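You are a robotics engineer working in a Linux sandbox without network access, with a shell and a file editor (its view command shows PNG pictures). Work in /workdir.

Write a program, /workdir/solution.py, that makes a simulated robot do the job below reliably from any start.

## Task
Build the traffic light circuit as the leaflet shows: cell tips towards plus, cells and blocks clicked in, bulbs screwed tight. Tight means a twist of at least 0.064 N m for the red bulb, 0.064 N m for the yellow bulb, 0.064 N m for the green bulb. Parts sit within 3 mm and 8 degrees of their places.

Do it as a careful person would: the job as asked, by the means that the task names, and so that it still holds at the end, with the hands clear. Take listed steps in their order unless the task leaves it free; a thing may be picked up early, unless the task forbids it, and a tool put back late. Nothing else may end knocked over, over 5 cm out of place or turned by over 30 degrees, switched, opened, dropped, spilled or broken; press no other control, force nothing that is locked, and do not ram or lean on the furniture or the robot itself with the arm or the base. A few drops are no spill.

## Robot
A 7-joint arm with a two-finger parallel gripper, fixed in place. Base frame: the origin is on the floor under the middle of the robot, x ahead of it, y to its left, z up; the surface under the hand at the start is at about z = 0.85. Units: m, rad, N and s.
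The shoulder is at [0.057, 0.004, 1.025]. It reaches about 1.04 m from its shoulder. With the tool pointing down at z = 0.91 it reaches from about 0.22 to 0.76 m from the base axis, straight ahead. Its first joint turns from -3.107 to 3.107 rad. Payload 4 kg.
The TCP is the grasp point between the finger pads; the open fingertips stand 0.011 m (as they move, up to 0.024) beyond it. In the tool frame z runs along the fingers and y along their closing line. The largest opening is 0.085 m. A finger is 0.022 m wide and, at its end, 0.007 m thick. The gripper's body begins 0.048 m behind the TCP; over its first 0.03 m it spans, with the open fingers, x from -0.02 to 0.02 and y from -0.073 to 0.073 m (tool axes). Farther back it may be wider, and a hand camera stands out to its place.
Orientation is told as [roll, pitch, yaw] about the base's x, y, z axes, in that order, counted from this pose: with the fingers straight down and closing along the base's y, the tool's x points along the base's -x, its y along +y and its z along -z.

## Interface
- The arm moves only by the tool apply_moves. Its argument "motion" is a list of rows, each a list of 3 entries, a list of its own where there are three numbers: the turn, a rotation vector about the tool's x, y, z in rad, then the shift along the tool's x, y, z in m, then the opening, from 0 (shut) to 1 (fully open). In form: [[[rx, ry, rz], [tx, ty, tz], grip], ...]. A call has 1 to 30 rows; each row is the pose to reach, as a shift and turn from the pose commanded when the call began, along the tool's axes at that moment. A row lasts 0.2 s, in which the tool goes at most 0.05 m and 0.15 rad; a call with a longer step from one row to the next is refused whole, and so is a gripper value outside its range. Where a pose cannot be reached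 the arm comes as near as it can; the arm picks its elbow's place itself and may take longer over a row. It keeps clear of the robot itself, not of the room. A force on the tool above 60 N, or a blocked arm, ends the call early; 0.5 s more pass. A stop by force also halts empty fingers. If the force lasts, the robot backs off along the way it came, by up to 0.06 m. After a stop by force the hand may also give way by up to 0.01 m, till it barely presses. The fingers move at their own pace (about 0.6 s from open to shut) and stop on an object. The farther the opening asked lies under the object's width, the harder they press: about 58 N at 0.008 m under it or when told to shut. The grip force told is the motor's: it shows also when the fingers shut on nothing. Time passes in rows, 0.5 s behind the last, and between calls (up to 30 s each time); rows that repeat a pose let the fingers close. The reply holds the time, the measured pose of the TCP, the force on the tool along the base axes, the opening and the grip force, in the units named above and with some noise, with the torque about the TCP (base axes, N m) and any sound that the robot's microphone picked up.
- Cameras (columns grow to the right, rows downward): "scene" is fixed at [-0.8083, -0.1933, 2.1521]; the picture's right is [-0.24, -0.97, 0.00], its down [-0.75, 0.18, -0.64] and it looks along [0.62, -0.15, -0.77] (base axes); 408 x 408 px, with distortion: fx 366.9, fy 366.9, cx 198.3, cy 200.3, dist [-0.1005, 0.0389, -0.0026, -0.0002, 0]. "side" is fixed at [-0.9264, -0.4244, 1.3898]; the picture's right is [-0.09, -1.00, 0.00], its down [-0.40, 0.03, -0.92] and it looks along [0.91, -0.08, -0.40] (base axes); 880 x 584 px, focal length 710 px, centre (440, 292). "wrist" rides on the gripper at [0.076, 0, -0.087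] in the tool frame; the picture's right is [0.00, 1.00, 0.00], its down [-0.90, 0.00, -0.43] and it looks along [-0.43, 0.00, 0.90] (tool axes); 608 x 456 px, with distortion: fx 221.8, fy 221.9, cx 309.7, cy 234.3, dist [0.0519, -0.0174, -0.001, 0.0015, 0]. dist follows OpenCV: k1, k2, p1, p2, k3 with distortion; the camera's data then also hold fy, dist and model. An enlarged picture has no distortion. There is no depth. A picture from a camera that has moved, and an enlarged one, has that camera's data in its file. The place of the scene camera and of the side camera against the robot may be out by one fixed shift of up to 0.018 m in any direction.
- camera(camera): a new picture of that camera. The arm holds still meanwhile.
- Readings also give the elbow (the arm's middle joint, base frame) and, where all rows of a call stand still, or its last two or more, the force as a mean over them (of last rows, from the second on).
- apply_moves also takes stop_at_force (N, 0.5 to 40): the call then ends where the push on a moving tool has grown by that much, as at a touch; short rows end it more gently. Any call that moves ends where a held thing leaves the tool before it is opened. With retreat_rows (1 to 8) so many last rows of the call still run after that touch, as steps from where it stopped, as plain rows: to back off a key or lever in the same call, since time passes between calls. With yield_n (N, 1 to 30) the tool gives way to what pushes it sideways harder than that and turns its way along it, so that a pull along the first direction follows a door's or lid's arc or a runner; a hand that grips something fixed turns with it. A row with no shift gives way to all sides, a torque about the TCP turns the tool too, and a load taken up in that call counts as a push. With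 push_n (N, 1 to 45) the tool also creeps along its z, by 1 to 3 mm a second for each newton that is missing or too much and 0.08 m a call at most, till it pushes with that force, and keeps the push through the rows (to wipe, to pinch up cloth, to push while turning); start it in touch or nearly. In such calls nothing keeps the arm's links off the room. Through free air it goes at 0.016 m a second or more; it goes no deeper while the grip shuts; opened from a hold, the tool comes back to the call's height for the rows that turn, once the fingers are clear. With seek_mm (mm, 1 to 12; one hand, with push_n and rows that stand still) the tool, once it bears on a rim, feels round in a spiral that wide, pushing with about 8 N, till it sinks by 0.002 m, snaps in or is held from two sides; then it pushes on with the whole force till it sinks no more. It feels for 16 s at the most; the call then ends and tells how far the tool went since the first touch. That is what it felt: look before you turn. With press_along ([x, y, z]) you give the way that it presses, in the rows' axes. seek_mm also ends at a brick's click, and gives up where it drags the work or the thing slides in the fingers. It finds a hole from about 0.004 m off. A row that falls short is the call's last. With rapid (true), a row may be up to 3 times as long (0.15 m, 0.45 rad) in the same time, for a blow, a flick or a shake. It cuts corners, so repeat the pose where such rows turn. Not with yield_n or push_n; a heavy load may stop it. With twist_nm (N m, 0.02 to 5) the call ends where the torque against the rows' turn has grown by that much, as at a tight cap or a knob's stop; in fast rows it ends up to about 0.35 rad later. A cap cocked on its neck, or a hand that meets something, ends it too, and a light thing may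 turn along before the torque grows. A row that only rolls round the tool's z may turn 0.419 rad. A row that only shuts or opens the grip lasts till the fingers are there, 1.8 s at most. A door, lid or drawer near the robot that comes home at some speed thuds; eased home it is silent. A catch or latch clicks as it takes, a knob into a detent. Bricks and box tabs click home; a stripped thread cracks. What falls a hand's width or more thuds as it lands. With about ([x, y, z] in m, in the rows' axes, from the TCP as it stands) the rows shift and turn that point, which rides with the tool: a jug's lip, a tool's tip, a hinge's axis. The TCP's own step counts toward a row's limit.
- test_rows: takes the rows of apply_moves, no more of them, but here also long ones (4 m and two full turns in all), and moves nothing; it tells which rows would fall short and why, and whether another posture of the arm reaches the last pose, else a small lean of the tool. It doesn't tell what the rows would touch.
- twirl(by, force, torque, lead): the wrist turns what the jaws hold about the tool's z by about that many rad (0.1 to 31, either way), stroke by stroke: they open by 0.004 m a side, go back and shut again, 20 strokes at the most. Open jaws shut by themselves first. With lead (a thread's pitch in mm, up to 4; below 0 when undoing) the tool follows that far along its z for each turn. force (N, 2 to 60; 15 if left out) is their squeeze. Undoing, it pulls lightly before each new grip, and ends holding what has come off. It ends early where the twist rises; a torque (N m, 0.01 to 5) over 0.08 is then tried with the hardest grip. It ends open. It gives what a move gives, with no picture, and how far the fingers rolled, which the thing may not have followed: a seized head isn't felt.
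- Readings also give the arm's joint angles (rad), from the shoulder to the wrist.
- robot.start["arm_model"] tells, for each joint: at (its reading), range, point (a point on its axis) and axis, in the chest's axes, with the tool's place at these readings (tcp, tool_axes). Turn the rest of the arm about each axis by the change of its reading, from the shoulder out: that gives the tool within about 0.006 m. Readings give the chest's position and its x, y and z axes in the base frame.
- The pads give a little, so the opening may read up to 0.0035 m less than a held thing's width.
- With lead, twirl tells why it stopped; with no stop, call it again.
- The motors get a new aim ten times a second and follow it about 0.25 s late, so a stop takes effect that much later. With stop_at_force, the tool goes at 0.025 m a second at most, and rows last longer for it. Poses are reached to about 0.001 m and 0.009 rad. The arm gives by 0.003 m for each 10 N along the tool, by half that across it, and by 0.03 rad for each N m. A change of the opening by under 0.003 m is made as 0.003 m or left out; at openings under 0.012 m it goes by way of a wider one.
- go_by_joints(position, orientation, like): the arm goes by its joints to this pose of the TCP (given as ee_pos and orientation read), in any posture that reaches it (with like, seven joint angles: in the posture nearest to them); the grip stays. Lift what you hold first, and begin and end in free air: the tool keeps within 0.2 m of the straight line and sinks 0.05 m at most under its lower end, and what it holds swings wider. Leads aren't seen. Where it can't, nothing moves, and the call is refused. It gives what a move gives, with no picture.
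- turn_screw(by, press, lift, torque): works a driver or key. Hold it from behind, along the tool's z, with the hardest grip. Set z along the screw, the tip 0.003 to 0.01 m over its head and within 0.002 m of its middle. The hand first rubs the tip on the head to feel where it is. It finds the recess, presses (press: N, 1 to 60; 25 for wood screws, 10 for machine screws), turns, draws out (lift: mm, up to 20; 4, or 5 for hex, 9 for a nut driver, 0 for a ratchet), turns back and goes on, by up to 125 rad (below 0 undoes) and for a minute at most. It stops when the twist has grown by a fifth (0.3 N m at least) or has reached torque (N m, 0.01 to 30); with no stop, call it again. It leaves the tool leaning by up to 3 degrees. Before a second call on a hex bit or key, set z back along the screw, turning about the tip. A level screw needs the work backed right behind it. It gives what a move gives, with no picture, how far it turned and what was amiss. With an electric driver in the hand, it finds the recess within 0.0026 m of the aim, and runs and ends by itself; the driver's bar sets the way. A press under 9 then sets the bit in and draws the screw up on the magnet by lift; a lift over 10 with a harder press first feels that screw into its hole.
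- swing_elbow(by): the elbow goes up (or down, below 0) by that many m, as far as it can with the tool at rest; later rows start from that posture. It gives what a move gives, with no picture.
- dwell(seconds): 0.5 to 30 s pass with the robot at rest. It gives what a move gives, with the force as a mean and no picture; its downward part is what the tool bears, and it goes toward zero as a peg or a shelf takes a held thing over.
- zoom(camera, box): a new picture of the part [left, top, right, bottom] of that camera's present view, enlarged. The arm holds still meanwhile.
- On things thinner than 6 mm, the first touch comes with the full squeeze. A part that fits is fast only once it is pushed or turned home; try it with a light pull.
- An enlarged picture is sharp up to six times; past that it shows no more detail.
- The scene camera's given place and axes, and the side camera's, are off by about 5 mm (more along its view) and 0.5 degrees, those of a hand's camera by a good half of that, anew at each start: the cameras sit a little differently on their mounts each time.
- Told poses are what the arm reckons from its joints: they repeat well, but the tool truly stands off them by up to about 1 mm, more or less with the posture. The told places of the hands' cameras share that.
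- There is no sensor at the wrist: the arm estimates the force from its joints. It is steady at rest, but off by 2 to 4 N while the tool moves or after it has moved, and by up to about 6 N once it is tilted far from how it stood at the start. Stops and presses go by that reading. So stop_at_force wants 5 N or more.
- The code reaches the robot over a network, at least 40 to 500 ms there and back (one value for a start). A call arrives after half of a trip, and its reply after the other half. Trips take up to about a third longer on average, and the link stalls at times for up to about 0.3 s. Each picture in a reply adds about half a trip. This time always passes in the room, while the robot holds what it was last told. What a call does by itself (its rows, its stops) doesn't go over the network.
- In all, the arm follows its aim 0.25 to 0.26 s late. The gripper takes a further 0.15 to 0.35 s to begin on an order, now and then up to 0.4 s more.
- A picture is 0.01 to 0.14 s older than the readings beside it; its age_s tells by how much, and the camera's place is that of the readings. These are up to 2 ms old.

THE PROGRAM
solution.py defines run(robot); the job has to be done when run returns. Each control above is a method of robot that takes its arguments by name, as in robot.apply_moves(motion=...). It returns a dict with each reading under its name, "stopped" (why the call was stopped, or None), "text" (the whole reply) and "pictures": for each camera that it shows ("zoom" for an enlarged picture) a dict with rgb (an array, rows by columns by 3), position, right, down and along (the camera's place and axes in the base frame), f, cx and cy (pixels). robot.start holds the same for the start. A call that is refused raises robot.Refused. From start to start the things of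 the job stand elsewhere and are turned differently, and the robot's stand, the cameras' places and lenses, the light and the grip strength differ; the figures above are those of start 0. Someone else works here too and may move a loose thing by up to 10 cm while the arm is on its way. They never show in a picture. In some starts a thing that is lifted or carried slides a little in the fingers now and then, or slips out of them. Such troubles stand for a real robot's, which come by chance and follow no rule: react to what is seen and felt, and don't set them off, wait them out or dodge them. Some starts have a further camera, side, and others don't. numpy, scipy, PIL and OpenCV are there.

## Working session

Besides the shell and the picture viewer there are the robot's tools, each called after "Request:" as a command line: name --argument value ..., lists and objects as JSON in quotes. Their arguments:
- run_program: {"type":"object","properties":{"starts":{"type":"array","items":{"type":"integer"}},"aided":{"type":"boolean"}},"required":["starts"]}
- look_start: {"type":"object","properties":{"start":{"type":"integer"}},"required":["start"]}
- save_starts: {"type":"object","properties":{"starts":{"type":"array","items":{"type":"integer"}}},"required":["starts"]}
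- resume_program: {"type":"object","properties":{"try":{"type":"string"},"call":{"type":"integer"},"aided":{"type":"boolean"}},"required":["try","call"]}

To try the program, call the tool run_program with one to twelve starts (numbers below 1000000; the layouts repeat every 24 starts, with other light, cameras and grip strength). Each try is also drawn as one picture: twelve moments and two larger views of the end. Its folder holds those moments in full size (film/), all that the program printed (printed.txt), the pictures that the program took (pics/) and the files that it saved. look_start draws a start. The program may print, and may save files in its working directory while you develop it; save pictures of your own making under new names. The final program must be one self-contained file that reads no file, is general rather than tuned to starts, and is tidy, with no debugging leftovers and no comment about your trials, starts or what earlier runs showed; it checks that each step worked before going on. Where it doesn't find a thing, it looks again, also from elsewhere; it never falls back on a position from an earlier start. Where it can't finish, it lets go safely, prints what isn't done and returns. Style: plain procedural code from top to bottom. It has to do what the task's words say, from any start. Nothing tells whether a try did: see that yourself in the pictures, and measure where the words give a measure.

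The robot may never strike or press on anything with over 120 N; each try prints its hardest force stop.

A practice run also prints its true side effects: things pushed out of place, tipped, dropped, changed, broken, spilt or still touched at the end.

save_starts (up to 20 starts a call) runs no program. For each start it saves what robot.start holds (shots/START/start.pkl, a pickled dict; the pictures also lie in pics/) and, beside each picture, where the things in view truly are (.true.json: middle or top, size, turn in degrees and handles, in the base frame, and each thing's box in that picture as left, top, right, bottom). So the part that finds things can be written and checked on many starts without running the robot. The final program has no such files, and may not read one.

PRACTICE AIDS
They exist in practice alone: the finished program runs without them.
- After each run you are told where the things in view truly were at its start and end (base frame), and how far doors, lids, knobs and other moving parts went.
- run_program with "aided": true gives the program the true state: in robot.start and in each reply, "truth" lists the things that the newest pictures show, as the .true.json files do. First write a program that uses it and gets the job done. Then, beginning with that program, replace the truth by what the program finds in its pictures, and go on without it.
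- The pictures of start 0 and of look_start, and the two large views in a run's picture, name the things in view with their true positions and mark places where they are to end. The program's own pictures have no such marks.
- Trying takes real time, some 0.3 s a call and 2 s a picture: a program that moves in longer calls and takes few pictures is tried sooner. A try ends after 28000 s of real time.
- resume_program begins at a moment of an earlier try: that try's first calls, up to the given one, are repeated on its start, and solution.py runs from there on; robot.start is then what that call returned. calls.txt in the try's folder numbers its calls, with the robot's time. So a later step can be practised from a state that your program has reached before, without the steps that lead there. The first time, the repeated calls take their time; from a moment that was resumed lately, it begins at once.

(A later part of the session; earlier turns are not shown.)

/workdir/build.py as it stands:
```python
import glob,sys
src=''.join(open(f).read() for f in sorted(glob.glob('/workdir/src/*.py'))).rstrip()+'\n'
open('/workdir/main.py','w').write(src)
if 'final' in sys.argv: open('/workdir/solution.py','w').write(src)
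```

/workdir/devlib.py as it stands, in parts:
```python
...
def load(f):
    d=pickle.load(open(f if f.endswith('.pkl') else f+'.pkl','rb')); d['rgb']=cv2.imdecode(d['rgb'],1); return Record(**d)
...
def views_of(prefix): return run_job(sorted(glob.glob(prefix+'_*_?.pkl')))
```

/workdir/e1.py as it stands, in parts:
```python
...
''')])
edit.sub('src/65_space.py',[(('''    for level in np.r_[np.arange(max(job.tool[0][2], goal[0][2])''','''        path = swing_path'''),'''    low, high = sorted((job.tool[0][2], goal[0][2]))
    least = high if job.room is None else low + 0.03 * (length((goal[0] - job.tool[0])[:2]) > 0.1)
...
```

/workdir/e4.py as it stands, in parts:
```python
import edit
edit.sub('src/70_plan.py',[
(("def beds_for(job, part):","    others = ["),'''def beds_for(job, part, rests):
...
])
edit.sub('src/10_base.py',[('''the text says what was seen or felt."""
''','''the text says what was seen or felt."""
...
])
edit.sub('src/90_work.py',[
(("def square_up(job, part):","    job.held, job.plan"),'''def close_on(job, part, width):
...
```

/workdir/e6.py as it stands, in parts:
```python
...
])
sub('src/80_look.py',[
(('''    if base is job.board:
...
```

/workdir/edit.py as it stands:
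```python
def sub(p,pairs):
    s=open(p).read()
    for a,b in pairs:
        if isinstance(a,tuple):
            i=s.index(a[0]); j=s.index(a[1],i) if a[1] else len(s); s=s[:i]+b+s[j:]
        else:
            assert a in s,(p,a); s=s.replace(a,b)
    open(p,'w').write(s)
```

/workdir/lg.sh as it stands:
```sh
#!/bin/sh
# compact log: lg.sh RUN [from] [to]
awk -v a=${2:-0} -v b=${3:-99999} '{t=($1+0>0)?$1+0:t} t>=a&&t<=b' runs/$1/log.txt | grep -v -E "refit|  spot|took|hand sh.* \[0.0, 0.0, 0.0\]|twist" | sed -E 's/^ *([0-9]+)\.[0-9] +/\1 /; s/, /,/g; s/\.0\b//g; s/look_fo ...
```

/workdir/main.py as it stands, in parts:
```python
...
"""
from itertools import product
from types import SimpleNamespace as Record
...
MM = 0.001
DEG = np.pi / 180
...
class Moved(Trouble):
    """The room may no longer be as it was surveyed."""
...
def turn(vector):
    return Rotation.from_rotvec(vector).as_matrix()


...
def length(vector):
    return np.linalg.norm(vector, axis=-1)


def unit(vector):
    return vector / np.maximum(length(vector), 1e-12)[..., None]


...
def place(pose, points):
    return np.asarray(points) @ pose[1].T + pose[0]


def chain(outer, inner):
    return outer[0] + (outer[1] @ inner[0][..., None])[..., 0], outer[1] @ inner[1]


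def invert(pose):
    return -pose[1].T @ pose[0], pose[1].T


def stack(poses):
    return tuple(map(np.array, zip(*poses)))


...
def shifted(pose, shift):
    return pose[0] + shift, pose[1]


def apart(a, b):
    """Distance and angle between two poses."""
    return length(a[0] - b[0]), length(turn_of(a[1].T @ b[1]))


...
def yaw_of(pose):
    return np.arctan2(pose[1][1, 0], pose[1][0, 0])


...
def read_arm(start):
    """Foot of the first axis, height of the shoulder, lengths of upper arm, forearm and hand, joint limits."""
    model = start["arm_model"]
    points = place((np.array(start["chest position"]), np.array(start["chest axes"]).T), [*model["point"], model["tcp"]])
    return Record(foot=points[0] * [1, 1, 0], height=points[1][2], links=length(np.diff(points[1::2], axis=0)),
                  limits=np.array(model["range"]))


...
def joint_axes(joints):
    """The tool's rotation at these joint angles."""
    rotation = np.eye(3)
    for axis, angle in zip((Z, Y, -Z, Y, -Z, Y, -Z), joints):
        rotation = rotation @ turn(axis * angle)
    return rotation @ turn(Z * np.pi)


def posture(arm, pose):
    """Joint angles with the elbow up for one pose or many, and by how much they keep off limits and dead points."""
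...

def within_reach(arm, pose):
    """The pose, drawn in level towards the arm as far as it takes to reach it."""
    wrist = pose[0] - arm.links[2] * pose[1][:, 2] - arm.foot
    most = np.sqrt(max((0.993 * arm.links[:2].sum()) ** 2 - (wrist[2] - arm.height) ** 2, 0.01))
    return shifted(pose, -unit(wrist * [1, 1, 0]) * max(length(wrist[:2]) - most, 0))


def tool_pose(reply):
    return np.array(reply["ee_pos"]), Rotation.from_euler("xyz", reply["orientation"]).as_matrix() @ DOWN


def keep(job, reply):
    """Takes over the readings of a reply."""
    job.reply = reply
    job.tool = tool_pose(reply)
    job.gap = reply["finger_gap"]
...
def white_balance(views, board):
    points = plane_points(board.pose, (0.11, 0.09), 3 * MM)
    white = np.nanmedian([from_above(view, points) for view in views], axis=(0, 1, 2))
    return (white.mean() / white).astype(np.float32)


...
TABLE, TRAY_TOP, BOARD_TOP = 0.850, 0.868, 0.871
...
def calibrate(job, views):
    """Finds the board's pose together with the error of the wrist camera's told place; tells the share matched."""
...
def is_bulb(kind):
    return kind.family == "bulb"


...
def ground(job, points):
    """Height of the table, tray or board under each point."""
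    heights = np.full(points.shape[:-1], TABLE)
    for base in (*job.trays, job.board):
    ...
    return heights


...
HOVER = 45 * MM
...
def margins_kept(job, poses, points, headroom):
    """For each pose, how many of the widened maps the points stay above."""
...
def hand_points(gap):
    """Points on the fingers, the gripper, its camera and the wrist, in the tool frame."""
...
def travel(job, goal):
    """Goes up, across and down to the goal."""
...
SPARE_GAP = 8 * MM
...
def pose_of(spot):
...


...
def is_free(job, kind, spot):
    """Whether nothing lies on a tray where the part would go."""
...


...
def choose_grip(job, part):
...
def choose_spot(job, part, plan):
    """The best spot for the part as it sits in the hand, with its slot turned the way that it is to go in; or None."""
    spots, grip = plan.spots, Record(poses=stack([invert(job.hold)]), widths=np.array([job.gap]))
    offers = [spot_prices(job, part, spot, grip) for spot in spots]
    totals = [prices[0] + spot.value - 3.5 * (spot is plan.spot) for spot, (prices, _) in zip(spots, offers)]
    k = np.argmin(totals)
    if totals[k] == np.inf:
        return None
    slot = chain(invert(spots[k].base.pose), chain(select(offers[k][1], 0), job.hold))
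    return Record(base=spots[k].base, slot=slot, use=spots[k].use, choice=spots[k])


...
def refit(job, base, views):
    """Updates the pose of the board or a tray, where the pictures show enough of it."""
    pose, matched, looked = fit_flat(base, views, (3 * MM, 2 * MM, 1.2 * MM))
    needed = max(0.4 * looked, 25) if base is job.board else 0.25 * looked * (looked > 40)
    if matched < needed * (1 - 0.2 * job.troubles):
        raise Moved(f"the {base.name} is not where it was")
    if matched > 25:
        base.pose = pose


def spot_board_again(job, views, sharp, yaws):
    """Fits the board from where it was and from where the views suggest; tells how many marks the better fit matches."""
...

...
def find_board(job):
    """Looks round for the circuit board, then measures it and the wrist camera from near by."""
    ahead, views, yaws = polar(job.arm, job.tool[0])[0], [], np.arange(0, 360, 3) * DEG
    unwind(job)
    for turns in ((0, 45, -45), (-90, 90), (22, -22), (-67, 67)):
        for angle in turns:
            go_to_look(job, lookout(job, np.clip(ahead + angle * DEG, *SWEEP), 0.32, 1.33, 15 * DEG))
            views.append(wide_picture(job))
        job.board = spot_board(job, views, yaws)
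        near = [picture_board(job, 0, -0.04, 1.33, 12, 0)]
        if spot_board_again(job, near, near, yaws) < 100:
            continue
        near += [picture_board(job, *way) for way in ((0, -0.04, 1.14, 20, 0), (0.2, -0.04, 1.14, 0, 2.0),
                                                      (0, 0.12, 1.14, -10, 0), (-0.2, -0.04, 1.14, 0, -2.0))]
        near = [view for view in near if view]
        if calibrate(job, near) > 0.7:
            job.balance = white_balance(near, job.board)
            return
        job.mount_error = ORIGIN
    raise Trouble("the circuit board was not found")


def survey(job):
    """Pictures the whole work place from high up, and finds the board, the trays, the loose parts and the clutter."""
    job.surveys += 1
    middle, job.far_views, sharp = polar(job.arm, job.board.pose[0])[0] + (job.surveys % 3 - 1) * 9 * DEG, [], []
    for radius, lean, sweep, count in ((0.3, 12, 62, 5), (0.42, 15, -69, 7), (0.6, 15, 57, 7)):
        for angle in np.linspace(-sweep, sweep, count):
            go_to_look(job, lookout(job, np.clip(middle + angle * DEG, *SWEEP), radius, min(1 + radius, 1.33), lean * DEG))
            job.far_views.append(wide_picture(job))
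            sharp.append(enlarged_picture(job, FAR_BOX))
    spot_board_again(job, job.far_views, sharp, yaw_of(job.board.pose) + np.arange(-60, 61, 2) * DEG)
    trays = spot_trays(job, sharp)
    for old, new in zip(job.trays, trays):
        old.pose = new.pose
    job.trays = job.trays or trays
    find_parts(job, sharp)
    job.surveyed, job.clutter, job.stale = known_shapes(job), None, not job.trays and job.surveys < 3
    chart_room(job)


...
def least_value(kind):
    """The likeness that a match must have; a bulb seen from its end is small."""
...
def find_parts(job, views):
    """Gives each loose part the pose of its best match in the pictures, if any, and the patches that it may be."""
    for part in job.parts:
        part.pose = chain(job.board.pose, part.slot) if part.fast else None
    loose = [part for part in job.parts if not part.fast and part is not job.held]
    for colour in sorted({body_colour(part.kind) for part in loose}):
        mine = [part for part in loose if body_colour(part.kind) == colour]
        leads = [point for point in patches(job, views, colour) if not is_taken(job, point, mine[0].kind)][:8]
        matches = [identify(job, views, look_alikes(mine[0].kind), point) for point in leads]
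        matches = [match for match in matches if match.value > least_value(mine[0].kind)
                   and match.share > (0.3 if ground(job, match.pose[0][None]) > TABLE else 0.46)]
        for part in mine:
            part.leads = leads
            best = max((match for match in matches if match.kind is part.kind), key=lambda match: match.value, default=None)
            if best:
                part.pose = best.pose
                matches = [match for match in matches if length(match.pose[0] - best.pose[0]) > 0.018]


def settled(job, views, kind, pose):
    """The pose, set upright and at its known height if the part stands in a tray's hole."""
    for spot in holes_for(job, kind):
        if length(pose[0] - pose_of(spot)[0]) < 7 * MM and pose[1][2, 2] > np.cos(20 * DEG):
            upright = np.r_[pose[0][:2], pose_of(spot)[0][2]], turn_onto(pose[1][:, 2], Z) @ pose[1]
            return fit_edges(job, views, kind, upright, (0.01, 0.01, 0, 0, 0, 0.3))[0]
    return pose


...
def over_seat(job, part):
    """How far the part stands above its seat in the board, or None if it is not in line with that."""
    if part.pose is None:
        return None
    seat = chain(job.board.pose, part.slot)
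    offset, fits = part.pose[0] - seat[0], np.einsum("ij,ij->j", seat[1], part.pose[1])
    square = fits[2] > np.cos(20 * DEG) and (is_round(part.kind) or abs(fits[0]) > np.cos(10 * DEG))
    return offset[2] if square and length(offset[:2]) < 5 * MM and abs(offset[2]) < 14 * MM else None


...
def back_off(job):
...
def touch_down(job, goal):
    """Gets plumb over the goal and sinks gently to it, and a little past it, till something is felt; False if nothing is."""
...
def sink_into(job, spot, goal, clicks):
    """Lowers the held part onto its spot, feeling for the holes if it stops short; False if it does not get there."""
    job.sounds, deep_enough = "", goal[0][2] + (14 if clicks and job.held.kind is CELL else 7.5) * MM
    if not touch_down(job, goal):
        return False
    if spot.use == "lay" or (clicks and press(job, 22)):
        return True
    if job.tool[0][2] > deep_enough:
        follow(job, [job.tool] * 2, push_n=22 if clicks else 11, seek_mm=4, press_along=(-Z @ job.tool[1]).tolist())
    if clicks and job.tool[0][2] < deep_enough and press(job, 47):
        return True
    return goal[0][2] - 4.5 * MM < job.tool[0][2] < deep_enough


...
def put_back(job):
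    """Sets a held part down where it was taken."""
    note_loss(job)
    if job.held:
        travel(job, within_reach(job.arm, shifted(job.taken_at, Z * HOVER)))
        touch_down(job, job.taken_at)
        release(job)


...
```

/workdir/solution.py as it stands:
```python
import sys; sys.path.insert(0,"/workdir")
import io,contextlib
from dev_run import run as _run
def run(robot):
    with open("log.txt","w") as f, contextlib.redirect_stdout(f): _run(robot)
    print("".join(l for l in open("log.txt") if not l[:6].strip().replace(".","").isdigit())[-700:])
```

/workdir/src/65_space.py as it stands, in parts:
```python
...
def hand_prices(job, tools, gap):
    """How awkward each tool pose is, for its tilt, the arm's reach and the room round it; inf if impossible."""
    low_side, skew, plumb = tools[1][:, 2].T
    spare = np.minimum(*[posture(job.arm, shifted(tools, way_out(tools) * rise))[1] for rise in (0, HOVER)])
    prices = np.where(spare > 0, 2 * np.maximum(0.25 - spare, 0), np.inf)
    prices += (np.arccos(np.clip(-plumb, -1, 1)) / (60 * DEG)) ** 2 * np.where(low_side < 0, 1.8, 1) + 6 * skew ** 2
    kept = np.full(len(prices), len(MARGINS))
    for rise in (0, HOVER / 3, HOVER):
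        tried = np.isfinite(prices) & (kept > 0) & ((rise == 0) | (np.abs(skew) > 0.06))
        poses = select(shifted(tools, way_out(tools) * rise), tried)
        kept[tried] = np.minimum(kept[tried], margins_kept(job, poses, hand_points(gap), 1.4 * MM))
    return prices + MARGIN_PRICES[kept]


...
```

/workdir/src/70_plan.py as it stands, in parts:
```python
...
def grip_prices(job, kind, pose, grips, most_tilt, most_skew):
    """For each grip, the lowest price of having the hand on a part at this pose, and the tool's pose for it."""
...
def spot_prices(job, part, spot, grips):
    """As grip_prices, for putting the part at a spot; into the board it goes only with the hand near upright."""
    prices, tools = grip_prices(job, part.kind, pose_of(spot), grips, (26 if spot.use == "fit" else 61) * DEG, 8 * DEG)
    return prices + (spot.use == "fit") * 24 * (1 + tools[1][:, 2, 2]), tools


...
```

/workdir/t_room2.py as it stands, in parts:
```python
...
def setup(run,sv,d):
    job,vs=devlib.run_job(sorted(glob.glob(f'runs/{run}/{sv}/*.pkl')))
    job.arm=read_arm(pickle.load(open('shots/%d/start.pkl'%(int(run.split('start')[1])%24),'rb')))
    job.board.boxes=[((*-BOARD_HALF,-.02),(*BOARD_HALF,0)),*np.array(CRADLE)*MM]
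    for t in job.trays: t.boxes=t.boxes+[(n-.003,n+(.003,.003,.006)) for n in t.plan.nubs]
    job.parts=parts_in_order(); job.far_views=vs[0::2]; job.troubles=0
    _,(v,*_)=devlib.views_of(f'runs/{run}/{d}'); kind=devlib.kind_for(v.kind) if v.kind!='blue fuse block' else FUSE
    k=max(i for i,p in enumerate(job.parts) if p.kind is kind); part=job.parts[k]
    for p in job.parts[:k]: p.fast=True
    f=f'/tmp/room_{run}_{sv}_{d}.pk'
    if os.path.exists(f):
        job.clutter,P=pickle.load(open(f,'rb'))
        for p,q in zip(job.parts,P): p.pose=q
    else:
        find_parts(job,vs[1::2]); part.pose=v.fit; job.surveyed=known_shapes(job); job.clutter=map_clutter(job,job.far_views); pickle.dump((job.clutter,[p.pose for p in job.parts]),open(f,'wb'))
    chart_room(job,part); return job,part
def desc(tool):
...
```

```bash
cd /workdir && cp -r src src_v3 && cat > e7.py <<'E'
from edit import sub
sub('src/20_arm.py',[
(('def within_reach','def tool_pose'),'''def within_reach(arm, pose):
    """The pose, drawn in level towards the arm and turned towards the forearm's line as far as it takes to reach it."""
    for _ in range(5):
        wrist = pose[0] - arm.links[2] * pose[1][:, 2] - arm.foot
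        most = np.sqrt(max((0.993 * arm.links[:2].sum()) ** 2 - (wrist[2] - arm.height) ** 2, 0.01))
        pose = shifted(pose, -unit(wrist * [1, 1, 0]) * max(length(wrist[:2]) - most, 0))
        joints = posture(arm, pose)[0]
        excess = joints[5] + 0.13 - arm.limits[5, 1]
        if excess < 0.01:
            break
        pose = pose[0], turn(unit(np.cross(pose[1][:, 2], joint_axes(joints[:5])[:, 2])) * excess) @ pose[1]
    return pose


'''),
])
sub('src/80_look.py',[
('max(0.4 * looked, 25)','max(0.4 * looked, 16)'),
('''        near = [view for view in near if view]
        if calibrate(job, near) > 0.7:
            job.balance = white_balance(near, job.board)
''','''        job.board_views = [view for view in near if view]
        if calibrate(job, job.board_views) > 0.7:
            job.balance = white_balance(job.board_views, job.board)
'''),
('''    spot_board_again(job, job.far_views, sharp, yaw_of(job.board.pose) + np.arange(-60, 61, 2) * DEG)
''','''    before = job.board.pose
    spot_board_again(job, job.far_views, sharp, yaw_of(before) + np.arange(-60, 61, 2) * DEG)
    if job.surveys == 1:
        calibrate(job, sharp + job.board_views * int(apart(before, job.board.pose)[0] < 6 * MM))
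        for view in job.far_views:
            view.pose = chain(view.told, job.mount_error)
'''),
(('''        matches = [match for match in matches if match.value > least''','''def settled'''),
'''        matches = [match for match in matches if match.value > least_value(mine[0].kind)
                   and match.share > (0.15 if ground(job, match.pose[0][None]) > TABLE else 0.46)]
        for exact, part in product((True, False), mine):
            part.leads = leads
            best = max((match for match in matches if match.kind is part.kind or not exact),
                       key=lambda match: match.value, default=None)
            if best and part.pose is None:
                part.pose = best.pose
                matches = [match for match in matches if length(match.pose[0] - best.pose[0]) > 0.018]


def seems_upright(kind, cosine):
    """Whether a measured tilt allows that the part is upright; a bulb's tilt hardly shows when its base is hidden."""
    return cosine > np.cos((50 if is_bulb(kind) else 20) * DEG)


'''),
('''< 7 * MM and pose[1][2, 2] > np.cos(20 * DEG):''','''< 9 * MM and seems_upright(kind, pose[1][2, 2]):'''),
('''square = fits[2] > np.cos(20 * DEG) and''','''square = seems_upright(part.kind, fits[2]) and'''),
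])
sub('src/70_plan.py',[
('''    spots, grip = plan.spots, Record(poses=stack([invert(job.hold)]), widths=np.array([job.gap]))
''','''    spots = [spot for spot in plan.spots if spot.use == "fit" or is_free(job, part.kind, spot)]
    grip = Record(poses=stack([invert(job.hold)]), widths=np.array([job.gap]))
'''),
('''    k = np.argmin(totals)
    if totals[k] == np.inf:
        return None
''','''    if min(totals, default=np.inf) == np.inf:
        return None
    k = np.argmin(totals)
'''),
])
sub('src/90_work.py',[
('''    if not touch_down(job, goal):
        return False
''','''    if not touch_down(job, goal):
        return False
    if job.tool[0][2] > goal[0][2] + 22 * MM:
        back_off(job)
        raise Moved(f"something is in the way over the {spot.base.name}")
'''),
('''        travel(job, within_reach(job.arm, shifted(job.taken_at, Z * HOVER)))
        touch_down''','''        with suppress(Trouble):
            travel(job, within_reach(job.arm, shifted(job.taken_at, Z * HOVER)))
        touch_down'''),
])
sub('src/10_base.py',[('from itertools','from contextlib import suppress\nfrom itertools')])
E
python3 e7.py && ./mkdev.sh && python3 - <<'E'
import pickle,numpy as np,time
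from main import *
arm=read_arm(pickle.load(open('shots/10/start.pkl','rb'))); print(arm.limits[5])
R=joint_axes([-0.55,0.98,0.15,0.44,0.07,2.05,-1.9])
for z in (.93,1.0,1.1,1.22):
    t=time.time(); p=within_reach(arm,(np.array([.49,-.3,z]),R)); j,s=posture(arm,p); print(p[0].round(3),j.round(2),'%.2f'%s,'%.0f deg'%np.degrees(apart((p[0],R),p)[1]),'%.4f'%(time.time()-t))
E
for s in 16 25 28 30 33; do ./lg.sh 026_start$s 0 1400| grep -E "grip|SOUGHT|^[a-z]|survey|NOTHING|HEARD|SHORT|False" | grep -v -E "grip 0 w|pressed" | cut -c1-70 | head -24| tr '\n' ';' ; echo; echo; done
```

```text
[-2.04204  2.04204]
[ 0.49 -0.3   0.93] [-0.52  0.87 -0.    0.95  0.14  1.67 -2.06] 0.23 0 deg 0.0006
[ 0.49 -0.3   1.  ] [-0.52  0.84 -0.    0.79  0.15  1.85 -2.04] 0.04 0 deg 0.0003
[ 0.49 -0.3   1.1 ] [-0.51  0.54 -0.    0.97  0.17  1.66 -2.03] 0.24 18 deg 0.0004
[ 0.422 -0.26   1.22 ] [-0.46  0.16 -0.    1.17  0.24  1.58 -2.03] 0.31 33 deg 0.0004
89 survey [[242.2,-579.4],[651.4,-168.8]] missing [];132 grip 15.7 w53 -25/0 m3 > OBLIQUE;181 grip 2.4 w26 -2/0 m3 > fit;225 grip 1.5 w26 +2/0 m4 > fit;309 grip 5.1 w40 +18/0 m5 > lay;347 grip 2.9 w40 -37/0 m5 > stand;431 grip 2.1 w40 -21/0 m4 > stand;482 SOUGHT left -0.4 [0.2,-1.8,-9.2] ;528 grip 0.2 w24 +7/0 m5 > fit;614 SOUGHT left -1.1 [-2.4,-3,-13.7] ;703 grip 11.9 w44 +0/0 m3 > OBLIQUE;734 grip 2.7 w27 -36/0 m5 > stand;884 grip 8.9 w45 +10/5 m4 > lay;912 grip 2.6 w27 -34/0 m5 > stand;1143 grip 3.9 w40 -53/3 m5 > stand;1184 SOUGHT left -0.2 [-0.2,-0.8,-8.8] it sank and bears again,or is h;1244 SHORT n: row 4 (row 4: joint 6 at its end (1 is at the shoulder);;

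101 survey [[157.9,-575.1],[579.8,-170.2]] missing [];144 grip 3.4 w50 +1/1 m5 > lay;175 grip 1.2 w26 +1/0 m5 > fit;217 grip 1.2 w26 +1/0 m5 > fit;395 grip 3 w40 +54/0 m5 > stand;591 grip 6.5 w27 -16/9 m5 > lay;634 grip 2.7 w27 -37/0 m5 > stand;670 SOUGHT left -2.4 [1.2,-0.6,-10.5] it sank and bears again,or is he;796 grip 0.1 w27 -0/0 m5 > fit;1024 grip 3.8 w40 -38/0 m4 > stand;1066 grip 2.9 w40 +60/1 m5 > stand;green button: the circuit board is not where it was;1233 survey [[158.3,-574.7],[577.5,-171.4]] missing [];

90 survey [[118.2,-467.5],[545.4,-63.7]] missing [];135 grip 1.2 w26 +1/0 m5 > fit;176 grip 3.7 w50 +10/2 m5 > lay;206 grip 1.2 w26 +1/0 m5 > fit;242 grip 4.4 w40 -3/3 m5 > lay;284 grip 2.9 w40 +59/0 m5 > stand;378 grip 5.8 w40 +3/3 m3 > lay;417 grip 3 w40 +53/0 m5 > stand;red holder: it no longer lies as it did;439 LF red holder False red bulb sh0.01 v-231 tilt171 r0.48 [-6.8,26.3;red holder: it is not where it was looked for;509 survey [[118,-467.2],[545.2,-63.6]] missing [];549 grip 3.6 w40 -37/0 m4 > stand;586 grip 3 w40 +53/1 m5 > stand;995 grip 0.1 w27 +22/0 m5 > fit;1022 SOUGHT left 2.9 [3.9,0.5,-9.4] it sank and bears again,or is held;1024 seated green bulb False c0.28 dz5.8 err[149,-40,49] tt106 d074;1029 HEARD thud;1043 LF green bulb False green holder sh0.59 v944 tilt6 r0.36 [-1.2,-2;green bulb: it is not where it was looked for;1114 survey [[117.6,-466.4],[545.7,-63.3]] missing ['green bulb'];1151 LF green bulb False sh0.16 v-3 tilt12 r0.50 [-9,5.6,-4.7] d077;green bulb: it is not where it was looked for;1229 survey [[117.6,-466.3],[545.8,-63.3]] missing ['green bulb'];

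66 SHORT n: row 1 (row 1: the arm would meet the robot's body; short b;68 SHORT n: row 1 (row 1: the arm would meet the robot's body; short b;116 survey [[223.2,-498.7],[670,-99.9]] missing [];161 grip 2.8 w26 +2/0 m5 > lay;196 grip 1.2 w26 +2/0 m5 > fit;240 grip 1.2 w26 +3/0 m5 > fit;421 grip 6.7 w40 +18/4 m3 > lay;461 grip 3 w40 +60/1 m5 > stand;952 grip 2.9 w40 -36/0 m5 > stand;1000 grip 2.9 w40 -37/0 m5 > stand;1054 grip 2.9 w40 -37/1 m5 > stand;1108 grip 2.9 w40 -37/0 m5 > stand;1149 grip 2.9 w40 -37/0 m5 > stand;1203 grip 2.9 w40 -37/1 m5 > stand;1257 SOUGHT left -0.7 [-0.1,-1.2,-9.4] ;

54 SHORT n: row 2 (row 2: the arm would meet the robot's body; short b;56 SHORT n: row 2 (row 2: the arm would meet the robot's body; short b;100 survey [[168.5,-508.5],[590.2,-112.5]] missing ['round cell'];146 grip 3.5 w50 +1/1 m5 > lay;180 grip 1.2 w26 +2/0 m5 > fit;224 LF round cell False sh0.10 v-300 tilt164 r0.53 [18.2,25.3,28.3] d0;236 grip 4.8 w50 +3/3 m3 > lay;277 grip 1.2 w26 +1/0 m5 > fit;477 grip 5.4 w27 -34/11 m4 > stand;515 SOUGHT left -0.7 [1.3,1.6,-13.5] it sank and bears again,or is hel;646 grip 4.1 w27 +17/0 m5 > lay;681 grip 2.7 w27 -36/0 m5 > stand;837 grip 10.1 w42 +25/0 m4 > OBLIQUE;874 grip 1.9 w27 +59/0 m5 > fit;1057 grip 3 w40 -37/0 m5 > stand;
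```

```bash
cd /workdir && sed -i 's/    for _ in range(5):\n        wrist/XX/' src/20_arm.py && python3 - <<'E'
from edit import sub
sub('src/20_arm.py',[('    for _ in range(5):\n        wrist','    for _ in range(8):\n        wrist'),('[:, 2])) * excess) @','[:, 2])) * 0.4 * excess) @')])
E
awk '$1+0>940 && $1+0<1075' runs/026_start30/log.txt | cut -c1-130; echo ...;  awk '$1+0>1195 && $1+0<1260' runs/026_start30/log.txt | cut -c1-130
```

```text
 940.9   pressed True sank 0.9 max 39 now 1
 943.8     refit circu 44/56 [0.3, -0.1] 0.09
 943.8 seated red button block True fast c0.92 dz-1.2 err[-1, 2, 0] tt0 d065
 952.7 look_for yellow button block True  sh0.92 v1689 tilt89 r0.53 [-0.2, -0.0, 0.8] err[-2, 2, 0] tt90 d066
 952.7   grip 2.9 w40 -36/0 m5 > stand
 961.6     refit tray 199/328 [-0.2, 0.2] -0.12
 975.3   reached sh0.71 [0.2, -1.6, 0.1]  d067
 977.4   hand sh0.48 [-0.9, -0.4, 0.1] [-0.0, -0.0, -0.0] err[-3, 0, 0] tt90 d068
 979.3   took gap 40.0 59N  q3 -0.18
 979.3   spot lay -38/0
 982.9   hand sh0.71 [0.0, 0.0, 0.0] [0.0, 0.0, 0.0] err[-2, 2, 0] tt92 d069
 982.9     refit tray 71/79 [0.2, -0.4] -0.02
 987.0   touch left 0.9 [-1.0, 5.0, 2.0]  
1000.3 look_for yellow button block True  sh0.81 v1548 tilt90 r0.54 [0.1, 0.0, -0.9] err[-1, 2, 0] tt90 d070
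1000.3   grip 2.9 w40 -37/0 m5 > stand
1008.4     refit tray 196/264 [-0.1, 0.0] 0.12
1019.0   reached sh0.80 [-0.5, -1.2, 0.0]  d071
1021.0   hand sh0.42 [-0.6, -0.1, 0.0] [-0.1, 0.3, 0.0] err[-1, 3, 0] tt90 d072
1022.9   took gap 40.0 59N  q3 -0.02
1022.9   spot lay -38/0
1035.8   hand sh0.65 [0.0, 0.0, 0.0] [0.0, 0.0, 0.0] err[-2, 0, 2] tt90 d073
1035.8     refit tray 133/133 [1.3, -0.7] 0.17
1040.2   touch left 1.5 [-2.0, 0.0, 2.0]  
1054.0 look_for yellow button block True  sh0.95 v1654 tilt90 r0.54 [-0.7, 2.7, -1.9] err[-1, 2, -1] tt90 d074
1054.0   grip 2.9 w40 -37/1 m5 > stand
1062.7     refit tray 181/283 [-1.7, 0.7] -0.09
1073.6   reached sh0.81 [1.7, -1.0, 0.8]  d075
...
1203.3 look_for yellow button block True  sh0.94 v1655 tilt90 r0.54 [-0.6, 2.9, -1.7] err[-2, 1, -1] tt90 d086
1203.3   grip 2.9 w40 -37/1 m5 > stand
1211.6     refit tray 170/283 [-1.2, 0.4] -0.16
1222.3   reached sh0.86 [1.9, -1.6, 0.6]  d087
1224.1   hand sh0.80 [-1.3, -1.4, -0.8] [0.1, -0.2, -0.1] err[0, 1, 1] tt90 d088
1226.0   took gap 40.0 60N  q3 0.23
1226.0   spot stand +53/0
1236.2   hand sh0.85 [0.0, 0.0, 0.0] [0.0, 0.0, 0.0] err[-1, 1, -1] tt0 d089
1236.2     refit tray 189/205 [1.2, -0.1] -0.11
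1240.0   touch left 8.7 [-1.0, -1.0, 0.0]  
1257.9   SOUGHT left -0.7 [-0.1, -1.2, -9.4]  
```

```bash
cd /workdir && python3 build.py && cat > t_spot.py <<'E'
from t_room2 import *
run,sv,d,h=sys.argv[1:5]
job,part=setup(run,sv,d); plan=choose_grip(job,part); print(plan.price,desc(plan.tool),'planned hold',(chain(invert(plan.tool),part.pose)[0]*1000).round(1))
_,(v,)=devlib.views_of(f'runs/{run}/{h}'); job.hold=v.hold; job.gap=plan.width; print('hold',(job.hold[0]*1000).round(1))
for name,hold in (('plan',chain(invert(plan.tool),part.pose)),('real',job.hold)):
  for s in plan.spots:
    if s.use!='stand': continue
    o=[]
    for k in range(2):
        tool=chain((pose_of(s)[0],pose_of(s)[1]@turn(Z*k*np.pi)),invert(hold))
        pts=place(tool,hand_points(plan.width+SPARE_GAP)); 
        o.append('%s spare %.2f/%.2f low %.1f m%d'%(desc(tool),posture(job.arm,tool)[1],posture(job.arm,shifted(tool,Z*HOVER))[1],(pts[:,2].min()-TRAY_TOP)*1000,margins_kept(job,stack([tool]),hand_points(plan.width+SPARE_GAP),.0014)[0]))
    print(name,s is plan.spot,'%.1f'%s.value,o)
E
python3 t_spot.py 026_start30 sv1 d070 d072 | cut -c1-130
```

```text
2.9249682262255488 -37/0 planned hold [ 0.   0.  21.1]
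hold [ 0.4 -0.3 20.5]
plan False 1.3 ['+52/0 spare 0.25/0.39 low 1.4 m5', '+52/0 spare -0.24/-0.32 low 1.4 m0']
plan False 1.1 ['+52/0 spare 0.59/0.67 low 1.4 m5', '+52/0 spare -0.29/-0.33 low 1.4 m5']
plan True 1.0 ['+52/0 spare 0.33/0.45 low 1.4 m5', '+52/0 spare -0.08/-0.15 low 1.4 m5']
plan False 1.1 ['+52/0 spare 0.66/0.75 low 1.4 m5', '+52/0 spare -0.34/-0.38 low 1.4 m5']
plan False 1.3 ['+52/0 spare 0.71/0.75 low 1.4 m5', '+52/0 spare -0.38/-0.41 low 1.4 m5']
plan False 1.1 ['+52/0 spare 0.47/0.61 low 1.4 m5', '+52/0 spare -0.45/-0.49 low 1.4 m5']
real False 1.3 ['+52/0 spare 0.25/0.40 low 0.7 m0', '+52/0 spare -0.23/-0.31 low 0.7 m0']
real False 1.1 ['+52/0 spare 0.59/0.67 low 0.7 m0', '+52/0 spare -0.29/-0.33 low 0.7 m0']
real True 1.0 ['+52/0 spare 0.34/0.45 low 0.7 m0', '+52/0 spare -0.07/-0.14 low 0.7 m0']
real False 1.1 ['+52/0 spare 0.66/0.76 low 0.7 m0', '+52/0 spare -0.33/-0.37 low 0.7 m0']
real False 1.3 ['+52/0 spare 0.71/0.75 low 0.7 m0', '+52/0 spare -0.37/-0.41 low 0.7 m0']
real False 1.1 ['+52/0 spare 0.48/0.61 low 0.7 m0', '+52/0 spare -0.44/-0.49 low 0.7 m0']
```

```bash
cd /workdir && python3 - <<'E'
from edit import sub
sub('src/65_space.py',[
('''    """How awkward each tool pose is, for its tilt, the arm's reach and the room round it; inf if impossible."""
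    low_side''','''    """How awkward each tool pose is, for its tilt, the arm's reach and the room round it; inf if impossible.

    A plan keeps some reach and headroom in reserve, which may be used up once the part is in the hand.
    """
    least_spare, headroom = (-0.06, -0.6 * MM) if job.held else (0, 1.4 * MM)
    low_side'''),
('np.where(spare > 0, 2 *','np.where(spare > least_spare, 2 *'),
('hand_points(gap), 1.4 * MM))','hand_points(gap), headroom))'),
])
sub('src/70_plan.py',[
('''    prices, tools = grip_prices(job, part.kind, pose_of(spot), grips, (26 if spot.use == "fit" else 61) * DEG, 8 * DEG)
''','''    limits = np.array([26 if spot.use == "fit" else 61, 8]) + 4 * bool(job.held)
    prices, tools = grip_prices(job, part.kind, pose_of(spot), grips, *limits * DEG)
'''),
])
E
./mkdev.sh; sed -i 's/^    job.parts=parts_in_order(); job.far_views/    job.held=None; job.parts=parts_in_order(); job.far_views/' t_room2.py; python3 t_room2.py 026_start30 sv1:d070
```

```text
sv1:d070 ('2.9 w40 -37/0 m5', array([ 0.,  0., 21.]), 'spare 0.78')
```

Request:
run_program --starts '[34,35,36,37,38,39]' --aided true

```text
start 34: the program ran to its end; ended at 1249 s after 731 calls; force stops 0; side effects: none; picture: runs/027_start34/film.png
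truly, at the start (base frame, m): circuit board middle [0.413, -0.042, 0.871], turned -84.0 degrees; round cell middle [0.319, -0.222, 0.881], turned -131.0 degrees; round cell middle [0.501, -0.341, 0.881], turned -178.0 degrees; fuse block middle [0.375, -0.42, 0.875], turned -90.0 degrees; red bulb holder middle [0.573, 0.324, 0.862], turned -172.0 degrees; yellow bulb holder middle [0.485, 0.16, 0.879], turned -90.0 degrees; green bulb holder middle [0.659, 0.189, 0.862], turned 177.0 degrees; red bulb middle [0.574, -0.215, 0.864], turned 74.0 degrees; yellow bulb middle [0.49, -0.26, 0.877], turned -90.0 degrees; green bulb middle [0.49, -0.42, 0.877], turned -90.0 degrees; red button block middle [0.302, 0.368, 0.865], turned 171.0 degrees; yellow button block middle [0.375, 0.32, 0.876], turned -90.0 degrees; green button block middle [0.457, 0.434, 0.862], turned 93.0 degrees; board marker middle [0.585, 0.02, 0.859], turned 94.0 degrees; big barcoded slide box middle [0.67, -0.16, 0.877], turned -86.0 degrees; bulb board middle [0.43, -0.34, 0.862], turned -90.0 degrees
truly, at the end (base frame, m): circuit board middle [0.413, -0.042, 0.871], turned -84.0 degrees; round cell middle [0.478, -0.006, 0.887], turned -84.0 degrees; round cell middle [0.484, -0.064, 0.887], turned -84.0 degrees; fuse block middle [0.421, -0.136, 0.878], turned 96.0 degrees; red bulb holder middle [0.403, 0.043, 0.882], turned 96.0 degrees; yellow bulb holder middle [0.409, -0.017, 0.884], turned -84.0 degrees; green bulb holder middle [0.415, -0.077, 0.882], turned -84.0 degrees; red bulb middle [0.403, 0.043, 0.915], turned -129.0 degrees; yellow bulb middle [0.409, -0.017, 0.916], turned 176.0 degrees; green bulb middle [0.415, -0.077, 0.915], turned 117.0 degrees; red button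 block middle [0.347, 0.037, 0.88], turned -84.0 degrees; yellow button block middle [0.353, -0.023, 0.88], turned -84.0 degrees; green button block middle [0.359, -0.082, 0.88], turned -84.0 degrees; board marker middle [0.585, 0.02, 0.859], turned 94.0 degrees; big barcoded slide box middle [0.67, -0.16, 0.877], turned -86.0 degrees; bulb board middle [0.43, -0.339, 0.862], turned -90.0 degrees
red bulb: it no longer lies as it did
The circuit is built.

start 35: the program ran to its end; ended at 2859 s after 1686 calls; force stops 0; side effects: lights bulb green on the floor; picture: runs/027_start35/film.png
truly, at the start (base frame, m): circuit board middle [0.474, -0.309, 0.871], turned -137.0 degrees; round cell middle [0.257, -0.644, 0.881], turned -176.0 degrees; round cell middle [0.343, -0.627, 0.881], turned 62.0 degrees; fuse block middle [0.18, -0.562, 0.875], turned -135.0 degrees; red bulb holder middle [0.725, -0.173, 0.879], turned -135.0 degrees; yellow bulb holder middle [0.731, -0.442, 0.862], turned -39.0 degrees; green bulb holder middle [0.781, -0.117, 0.879], turned -135.0 degrees; red bulb middle [0.494, -0.539, 0.864], turned 107.0 degrees; yellow bulb middle [0.372, -0.425, 0.862], turned 120.0 degrees; green bulb middle [0.141, -0.488, 0.864], turned 10.0 degrees; red button block middle [0.59, -0.152, 0.876], turned -135.0 degrees; yellow button block middle [0.686, 0.067, 0.862], turned -115.0 degrees; green button block middle [0.647, -0.096, 0.876], turned -135.0 degrees; bulb board middle [0.276, -0.545, 0.862], turned -135.0 degrees
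truly, at the end (base frame, m): circuit board middle [0.472, -0.307, 0.871], turned -137.0 degrees; round cell middle [0.498, -0.376, 0.887], turned -137.0 degrees; round cell middle [0.54, -0.337, 0.887], turned -137.0 degrees; fuse block middle [0.402, -0.371, 0.878], turned -137.0 degrees; red bulb holder middle [0.533, -0.247, 0.882], turned -137.0 degrees; yellow bulb holder middle [0.489, -0.288, 0.883], turned 43.0 degrees; green bulb holder middle [0.446, -0.33, 0.882], turned -137.0 degrees; red bulb middle [0.533, -0.247, 0.915], turned 78.0 degrees; yellow bulb middle [0.489, -0.288, 0.915], turned -179.0 degrees; green bulb middle [0.051, -0.446, 0.012], turned -170.0 degrees; red button block middle [0.494, -0.207, 0.88], turned -136.0 degrees; yellow button block middle [0.451, -0.248, 0.88], turned -137.0 degrees; green button block middle [0.407, -0.289, 0.88], turned 44.0 degrees; board marker middle [0.64, -0.4, 0.859], turned 49.0 degrees; plug block board middle [0.684, -0.135, 0.859], turned -135.0 degrees
 it is not where it was looked for
green bulb: it is not where it was looked for
green bulb: it is not where it was looked for
green bulb: it is not where it was looked for
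green bulb: it is not where it was looked for
green bulb: it is not where it was looked for
green bulb: it is not where it was looked for
green bulb: it is not where it was looked for
green bulb: it is not where it was looked for
green bulb: it is not where it was looked for
green bulb: it is not where it was looked for
green bulb: it is not where it was looked for
green bulb: it is not where it was looked for
green bulb: it is not where it was looked for
green bulb: it is not where it was looked for
Not done: green bulb

start 36: the program ran to its end; ended at 1246 s after 722 calls; force stops 0; side effects: none; picture: runs/027_start36/film.png
truly, at the start (base frame, m): circuit board middle [0.361, -0.279, 0.871], turned -140.0 degrees; round cell middle [0.342, -0.499, 0.881], turned -1.0 degrees; round cell middle [0.119, -0.604, 0.881], turned -80.0 degrees; fuse block middle [0.302, -0.577, 0.862], turned -46.0 degrees; red bulb holder middle [0.607, -0.284, 0.862], turned -36.0 degrees; yellow bulb holder middle [0.562, -0.195, 0.879], turned -135.0 degrees; green bulb holder middle [0.675, -0.081, 0.879], turned -135.0 degrees; red bulb middle [0.02, -0.465, 0.864], turned 124.0 degrees; yellow bulb middle [0.269, -0.495, 0.877], turned -135.0 degrees; green bulb middle [0.058, -0.433, 0.864], turned 26.0 degrees; red button block middle [0.447, -0.037, 0.864], turned 95.0 degrees; yellow button block middle [0.598, -0.004, 0.876], turned -135.0 degrees; green button block middle [0.511, 0.018, 0.865], turned 141.0 degrees; plug block board middle [0.58, -0.099, 0.859], turned -135.0 degrees; board marker middle [0.534, -0.364, 0.859], turned 49.0 degrees; big barcoded slide box middle [0.467, -0.552, 0.877], turned -131.0 degrees
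truly, at the end (base frame, m): circuit board middle [0.361, -0.28, 0.871], turned -140.0 degrees; round cell middle [0.427, -0.313, 0.887], turned -140.0 degrees; round cell middle [0.383, -0.35, 0.887], turned -140.0 degrees; fuse block middle [0.287, -0.34, 0.878], turned -140.0 degrees; red bulb holder middle [0.425, -0.223, 0.883], turned 40.0 degrees; yellow bulb holder middle [0.379, -0.262, 0.882], turned -140.0 degrees; green bulb holder middle [0.333, -0.301, 0.883], turned 40.0 degrees; red bulb middle [0.425, -0.223, 0.915], turned 118.0 degrees; yellow bulb middle [0.379, -0.262, 0.915], turned 110.0 degrees; green bulb middle [0.333, -0.301, 0.915], turned -34.0 degrees; red button block middle [0.388, -0.181, 0.88], turned -139.0 degrees; yellow button block middle [0.342, -0.219, 0.88], turned -140.0 degrees; green button block middle [0.297, -0.258, 0.88], turned 40.0 degrees; bulb board middle [0.169, -0.508, 0.862], turned -135.0 degrees
The circuit is built.

start 37: the program ran to its end; ended at 1775 s after 1088 calls; force stops 0; side effects: none; picture: runs/027_start37/film.png
truly, at the start (base frame, m): circuit board middle [0.364, -0.289, 0.871], turned -137.0 degrees; round cell middle [0.315, -0.608, 0.863], turned -145.0 degrees; round cell middle [0.023, -0.476, 0.875], turned -39.0 degrees; fuse block middle [0.074, -0.527, 0.875], turned -135.0 degrees; red bulb holder middle [0.394, -0.12, 0.866], turned 35.0 degrees; yellow bulb holder middle [0.714, -0.305, 0.862], turned -77.0 degrees; green bulb holder middle [0.829, -0.026, 0.862], turned 177.0 degrees; red bulb middle [0.349, -0.512, 0.864], turned 97.0 degrees; yellow bulb middle [0.102, -0.377, 0.864], turned 151.0 degrees; green bulb middle [0.156, -0.608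, 0.877], turned -135.0 degrees; red button block middle [0.607, -0.298, 0.862], turned -56.0 degrees; yellow button block middle [0.598, -0.004, 0.876], turned -135.0 degrees; green button block middle [0.708, 0.005, 0.862], turned 104.0 degrees; bulb board middle [0.17, -0.509, 0.862], turned -135.0 degrees
truly, at the end (base frame, m): circuit board middle [0.364, -0.29, 0.871], turned -137.0 degrees; round cell middle [0.389, -0.359, 0.887], turned -137.0 degrees; round cell middle [0.432, -0.32, 0.887], turned -137.0 degrees; fuse block middle [0.293, -0.353, 0.878], turned 43.0 degrees; red bulb holder middle [0.425, -0.23, 0.882], turned -137.0 degrees; yellow bulb holder middle [0.381, -0.271, 0.882], turned -137.0 degrees; green bulb holder middle [0.338, -0.312, 0.882], turned -137.0 degrees; red bulb middle [0.425, -0.23, 0.915], turned -43.0 degrees; yellow bulb middle [0.381, -0.27, 0.915], turned -53.0 degrees; green bulb middle [0.338, -0.312, 0.915], turned 160.0 degrees; red button block middle [0.387, -0.189, 0.88], turned 43.0 degrees; yellow button block middle [0.343, -0.23, 0.88], turned 43.0 degrees; green button block middle [0.299, -0.271, 0.88], turned -137.0 degrees; bulb board middle [0.169, -0.509, 0.862], turned -135.0 degrees; board marker middle [0.532, -0.367, 0.859], turned 49.0 degrees; big barcoded slide box middle [0.467, -0.552, 0.877], turned -131.0 degrees
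red bulb: it is not where it was looked for
red button block: the fingers met something on the way down
red button block: the fingers met something on the way down
red button block: the fingers met something on the way down
red button block: the fingers met something on the way down
red button block: the fingers met something on the way down
red button block: it no longer lies as it did
red button block: it is not where it was looked for
The circuit is built.

start 38: the program ran to its end; ended at 1421 s after 702 calls; force stops 0; side effects: none; picture: runs/027_start38/film.png
truly, at the start (base frame, m): circuit board middle [0.493, -0.112, 0.871], turned -95.0 degrees; round cell middle [0.61, -0.483, 0.874], turned -1.0 degrees; round cell middle [0.56, -0.379, 0.881], turned 146.0 degrees; fuse block middle [0.425, -0.47, 0.875], turned -90.0 degrees; red bulb holder middle [0.659, 0.137, 0.862], turned 12.0 degrees; yellow bulb holder middle [0.535, 0.11, 0.879], turned -90.0 degrees; green bulb holder middle [0.535, 0.27, 0.879], turned -90.0 degrees; red bulb middle [0.635, -0.319, 0.864], turned -135.0 degrees; yellow bulb middle [0.54, -0.31, 0.877], turned -90.0 degrees; green bulb middle [0.54, -0.47, 0.877], turned -90.0 degrees; red button block middle [0.425, 0.11, 0.876], turned -90.0 degrees; yellow button block middle [0.498, 0.351, 0.862], turned 57.0 degrees; green button block middle [0.387, 0.041, 0.865], turned -114.0 degrees; bulb board middle [0.48, -0.39, 0.862], turned -90.0 degrees
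truly, at the end (base frame, m): circuit board middle [0.493, -0.112, 0.871], turned -95.0 degrees; round cell middle [0.563, -0.089, 0.887], turned -95.0 degrees; round cell middle [0.558, -0.147, 0.887], turned -95.0 degrees; fuse block middle [0.483, -0.207, 0.878], turned -95.0 degrees; red bulb holder middle [0.499, -0.027, 0.882], turned -95.0 degrees; yellow bulb holder middle [0.493, -0.087, 0.882], turned -95.0 degrees; green bulb holder middle [0.488, -0.147, 0.882], turned -95.0 degrees; red bulb middle [0.498, -0.027, 0.915], turned 139.0 degrees; yellow bulb middle [0.493, -0.087, 0.915], turned -177.0 degrees; green bulb middle [0.488, -0.147, 0.915], turned 19.0 degrees; red button block middle [0.443, -0.023, 0.88], turned -95.0 degrees; yellow button block middle [0.437, -0.082, 0.88], turned -95.0 degrees; green button block middle [0.432, -0.142, 0.88], turned -95.0 degrees; board marker middle [0.635, -0.03, 0.859], turned 94.0 degrees; plug block board middle [0.48, 0.193, 0.859], turned -90.0 degrees
The circuit is built.

start 39: the program ran to its end; ended at 1203 s after 672 calls; force stops 0; side effects: none; picture: runs/027_start39/film.png
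truly, at the start (base frame, m): circuit board middle [0.285, -0.354, 0.871], turned -142.0 degrees; round cell middle [0.103, -0.512, 0.881], turned 134.0 degrees; round cell middle [0.134, -0.666, 0.881], turned 53.0 degrees; fuse block middle [0.004, -0.598, 0.875], turned -135.0 degrees; red bulb holder middle [0.546, -0.201, 0.879], turned -145.0 degrees; yellow bulb holder middle [0.48, -0.246, 0.879], turned -145.0 degrees; green bulb holder middle [0.669, -0.249, 0.871], turned -2.0 degrees; red bulb middle [0.007, -0.469, 0.864], turned 164.0 degrees; yellow bulb middle [0.198, -0.566, 0.877], turned -135.0 degrees; green bulb middle [0.167, -0.725, 0.864], turned -35.0 degrees; red button block middle [0.463, -0.004, 0.862], turned -68.0 degrees; yellow button block middle [0.548, -0.065, 0.876], turned -145.0 degrees; green button block middle [0.483, -0.11, 0.876], turned -145.0 degrees; bulb board middle [0.099, -0.58, 0.862], turned -135.0 degrees
truly, at the end (base frame, m): circuit board middle [0.285, -0.354, 0.871], turned -142.0 degrees; round cell middle [0.304, -0.426, 0.887], turned -142.0 degrees; round cell middle [0.35, -0.39, 0.887], turned -142.0 degrees; fuse block middle [0.209, -0.411, 0.878], turned 38.0 degrees; red bulb holder middle [0.351, -0.301, 0.882], turned -142.0 degrees; yellow bulb holder middle [0.304, -0.338, 0.882], turned -142.0 degrees; green bulb holder middle [0.256, -0.374, 0.882], turned -142.0 degrees; red bulb middle [0.351, -0.301, 0.915], turned 73.0 degrees; yellow bulb middle [0.304, -0.338, 0.915], turned 106.0 degrees; green bulb middle [0.256, -0.374, 0.915], turned 163.0 degrees; red button block middle [0.317, -0.256, 0.88], turned -142.0 degrees; yellow button block middle [0.27, -0.293, 0.88], turned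 37.0 degrees; green button block middle [0.222, -0.33, 0.88], turned 38.0 degrees; bulb board middle [0.099, -0.58, 0.862], turned -135.0 degrees; board marker middle [0.463, -0.435, 0.859], turned 49.0 degrees; big barcoded slide box middle [0.396, -0.622, 0.877], turned -131.0 degrees
The circuit is built.
```

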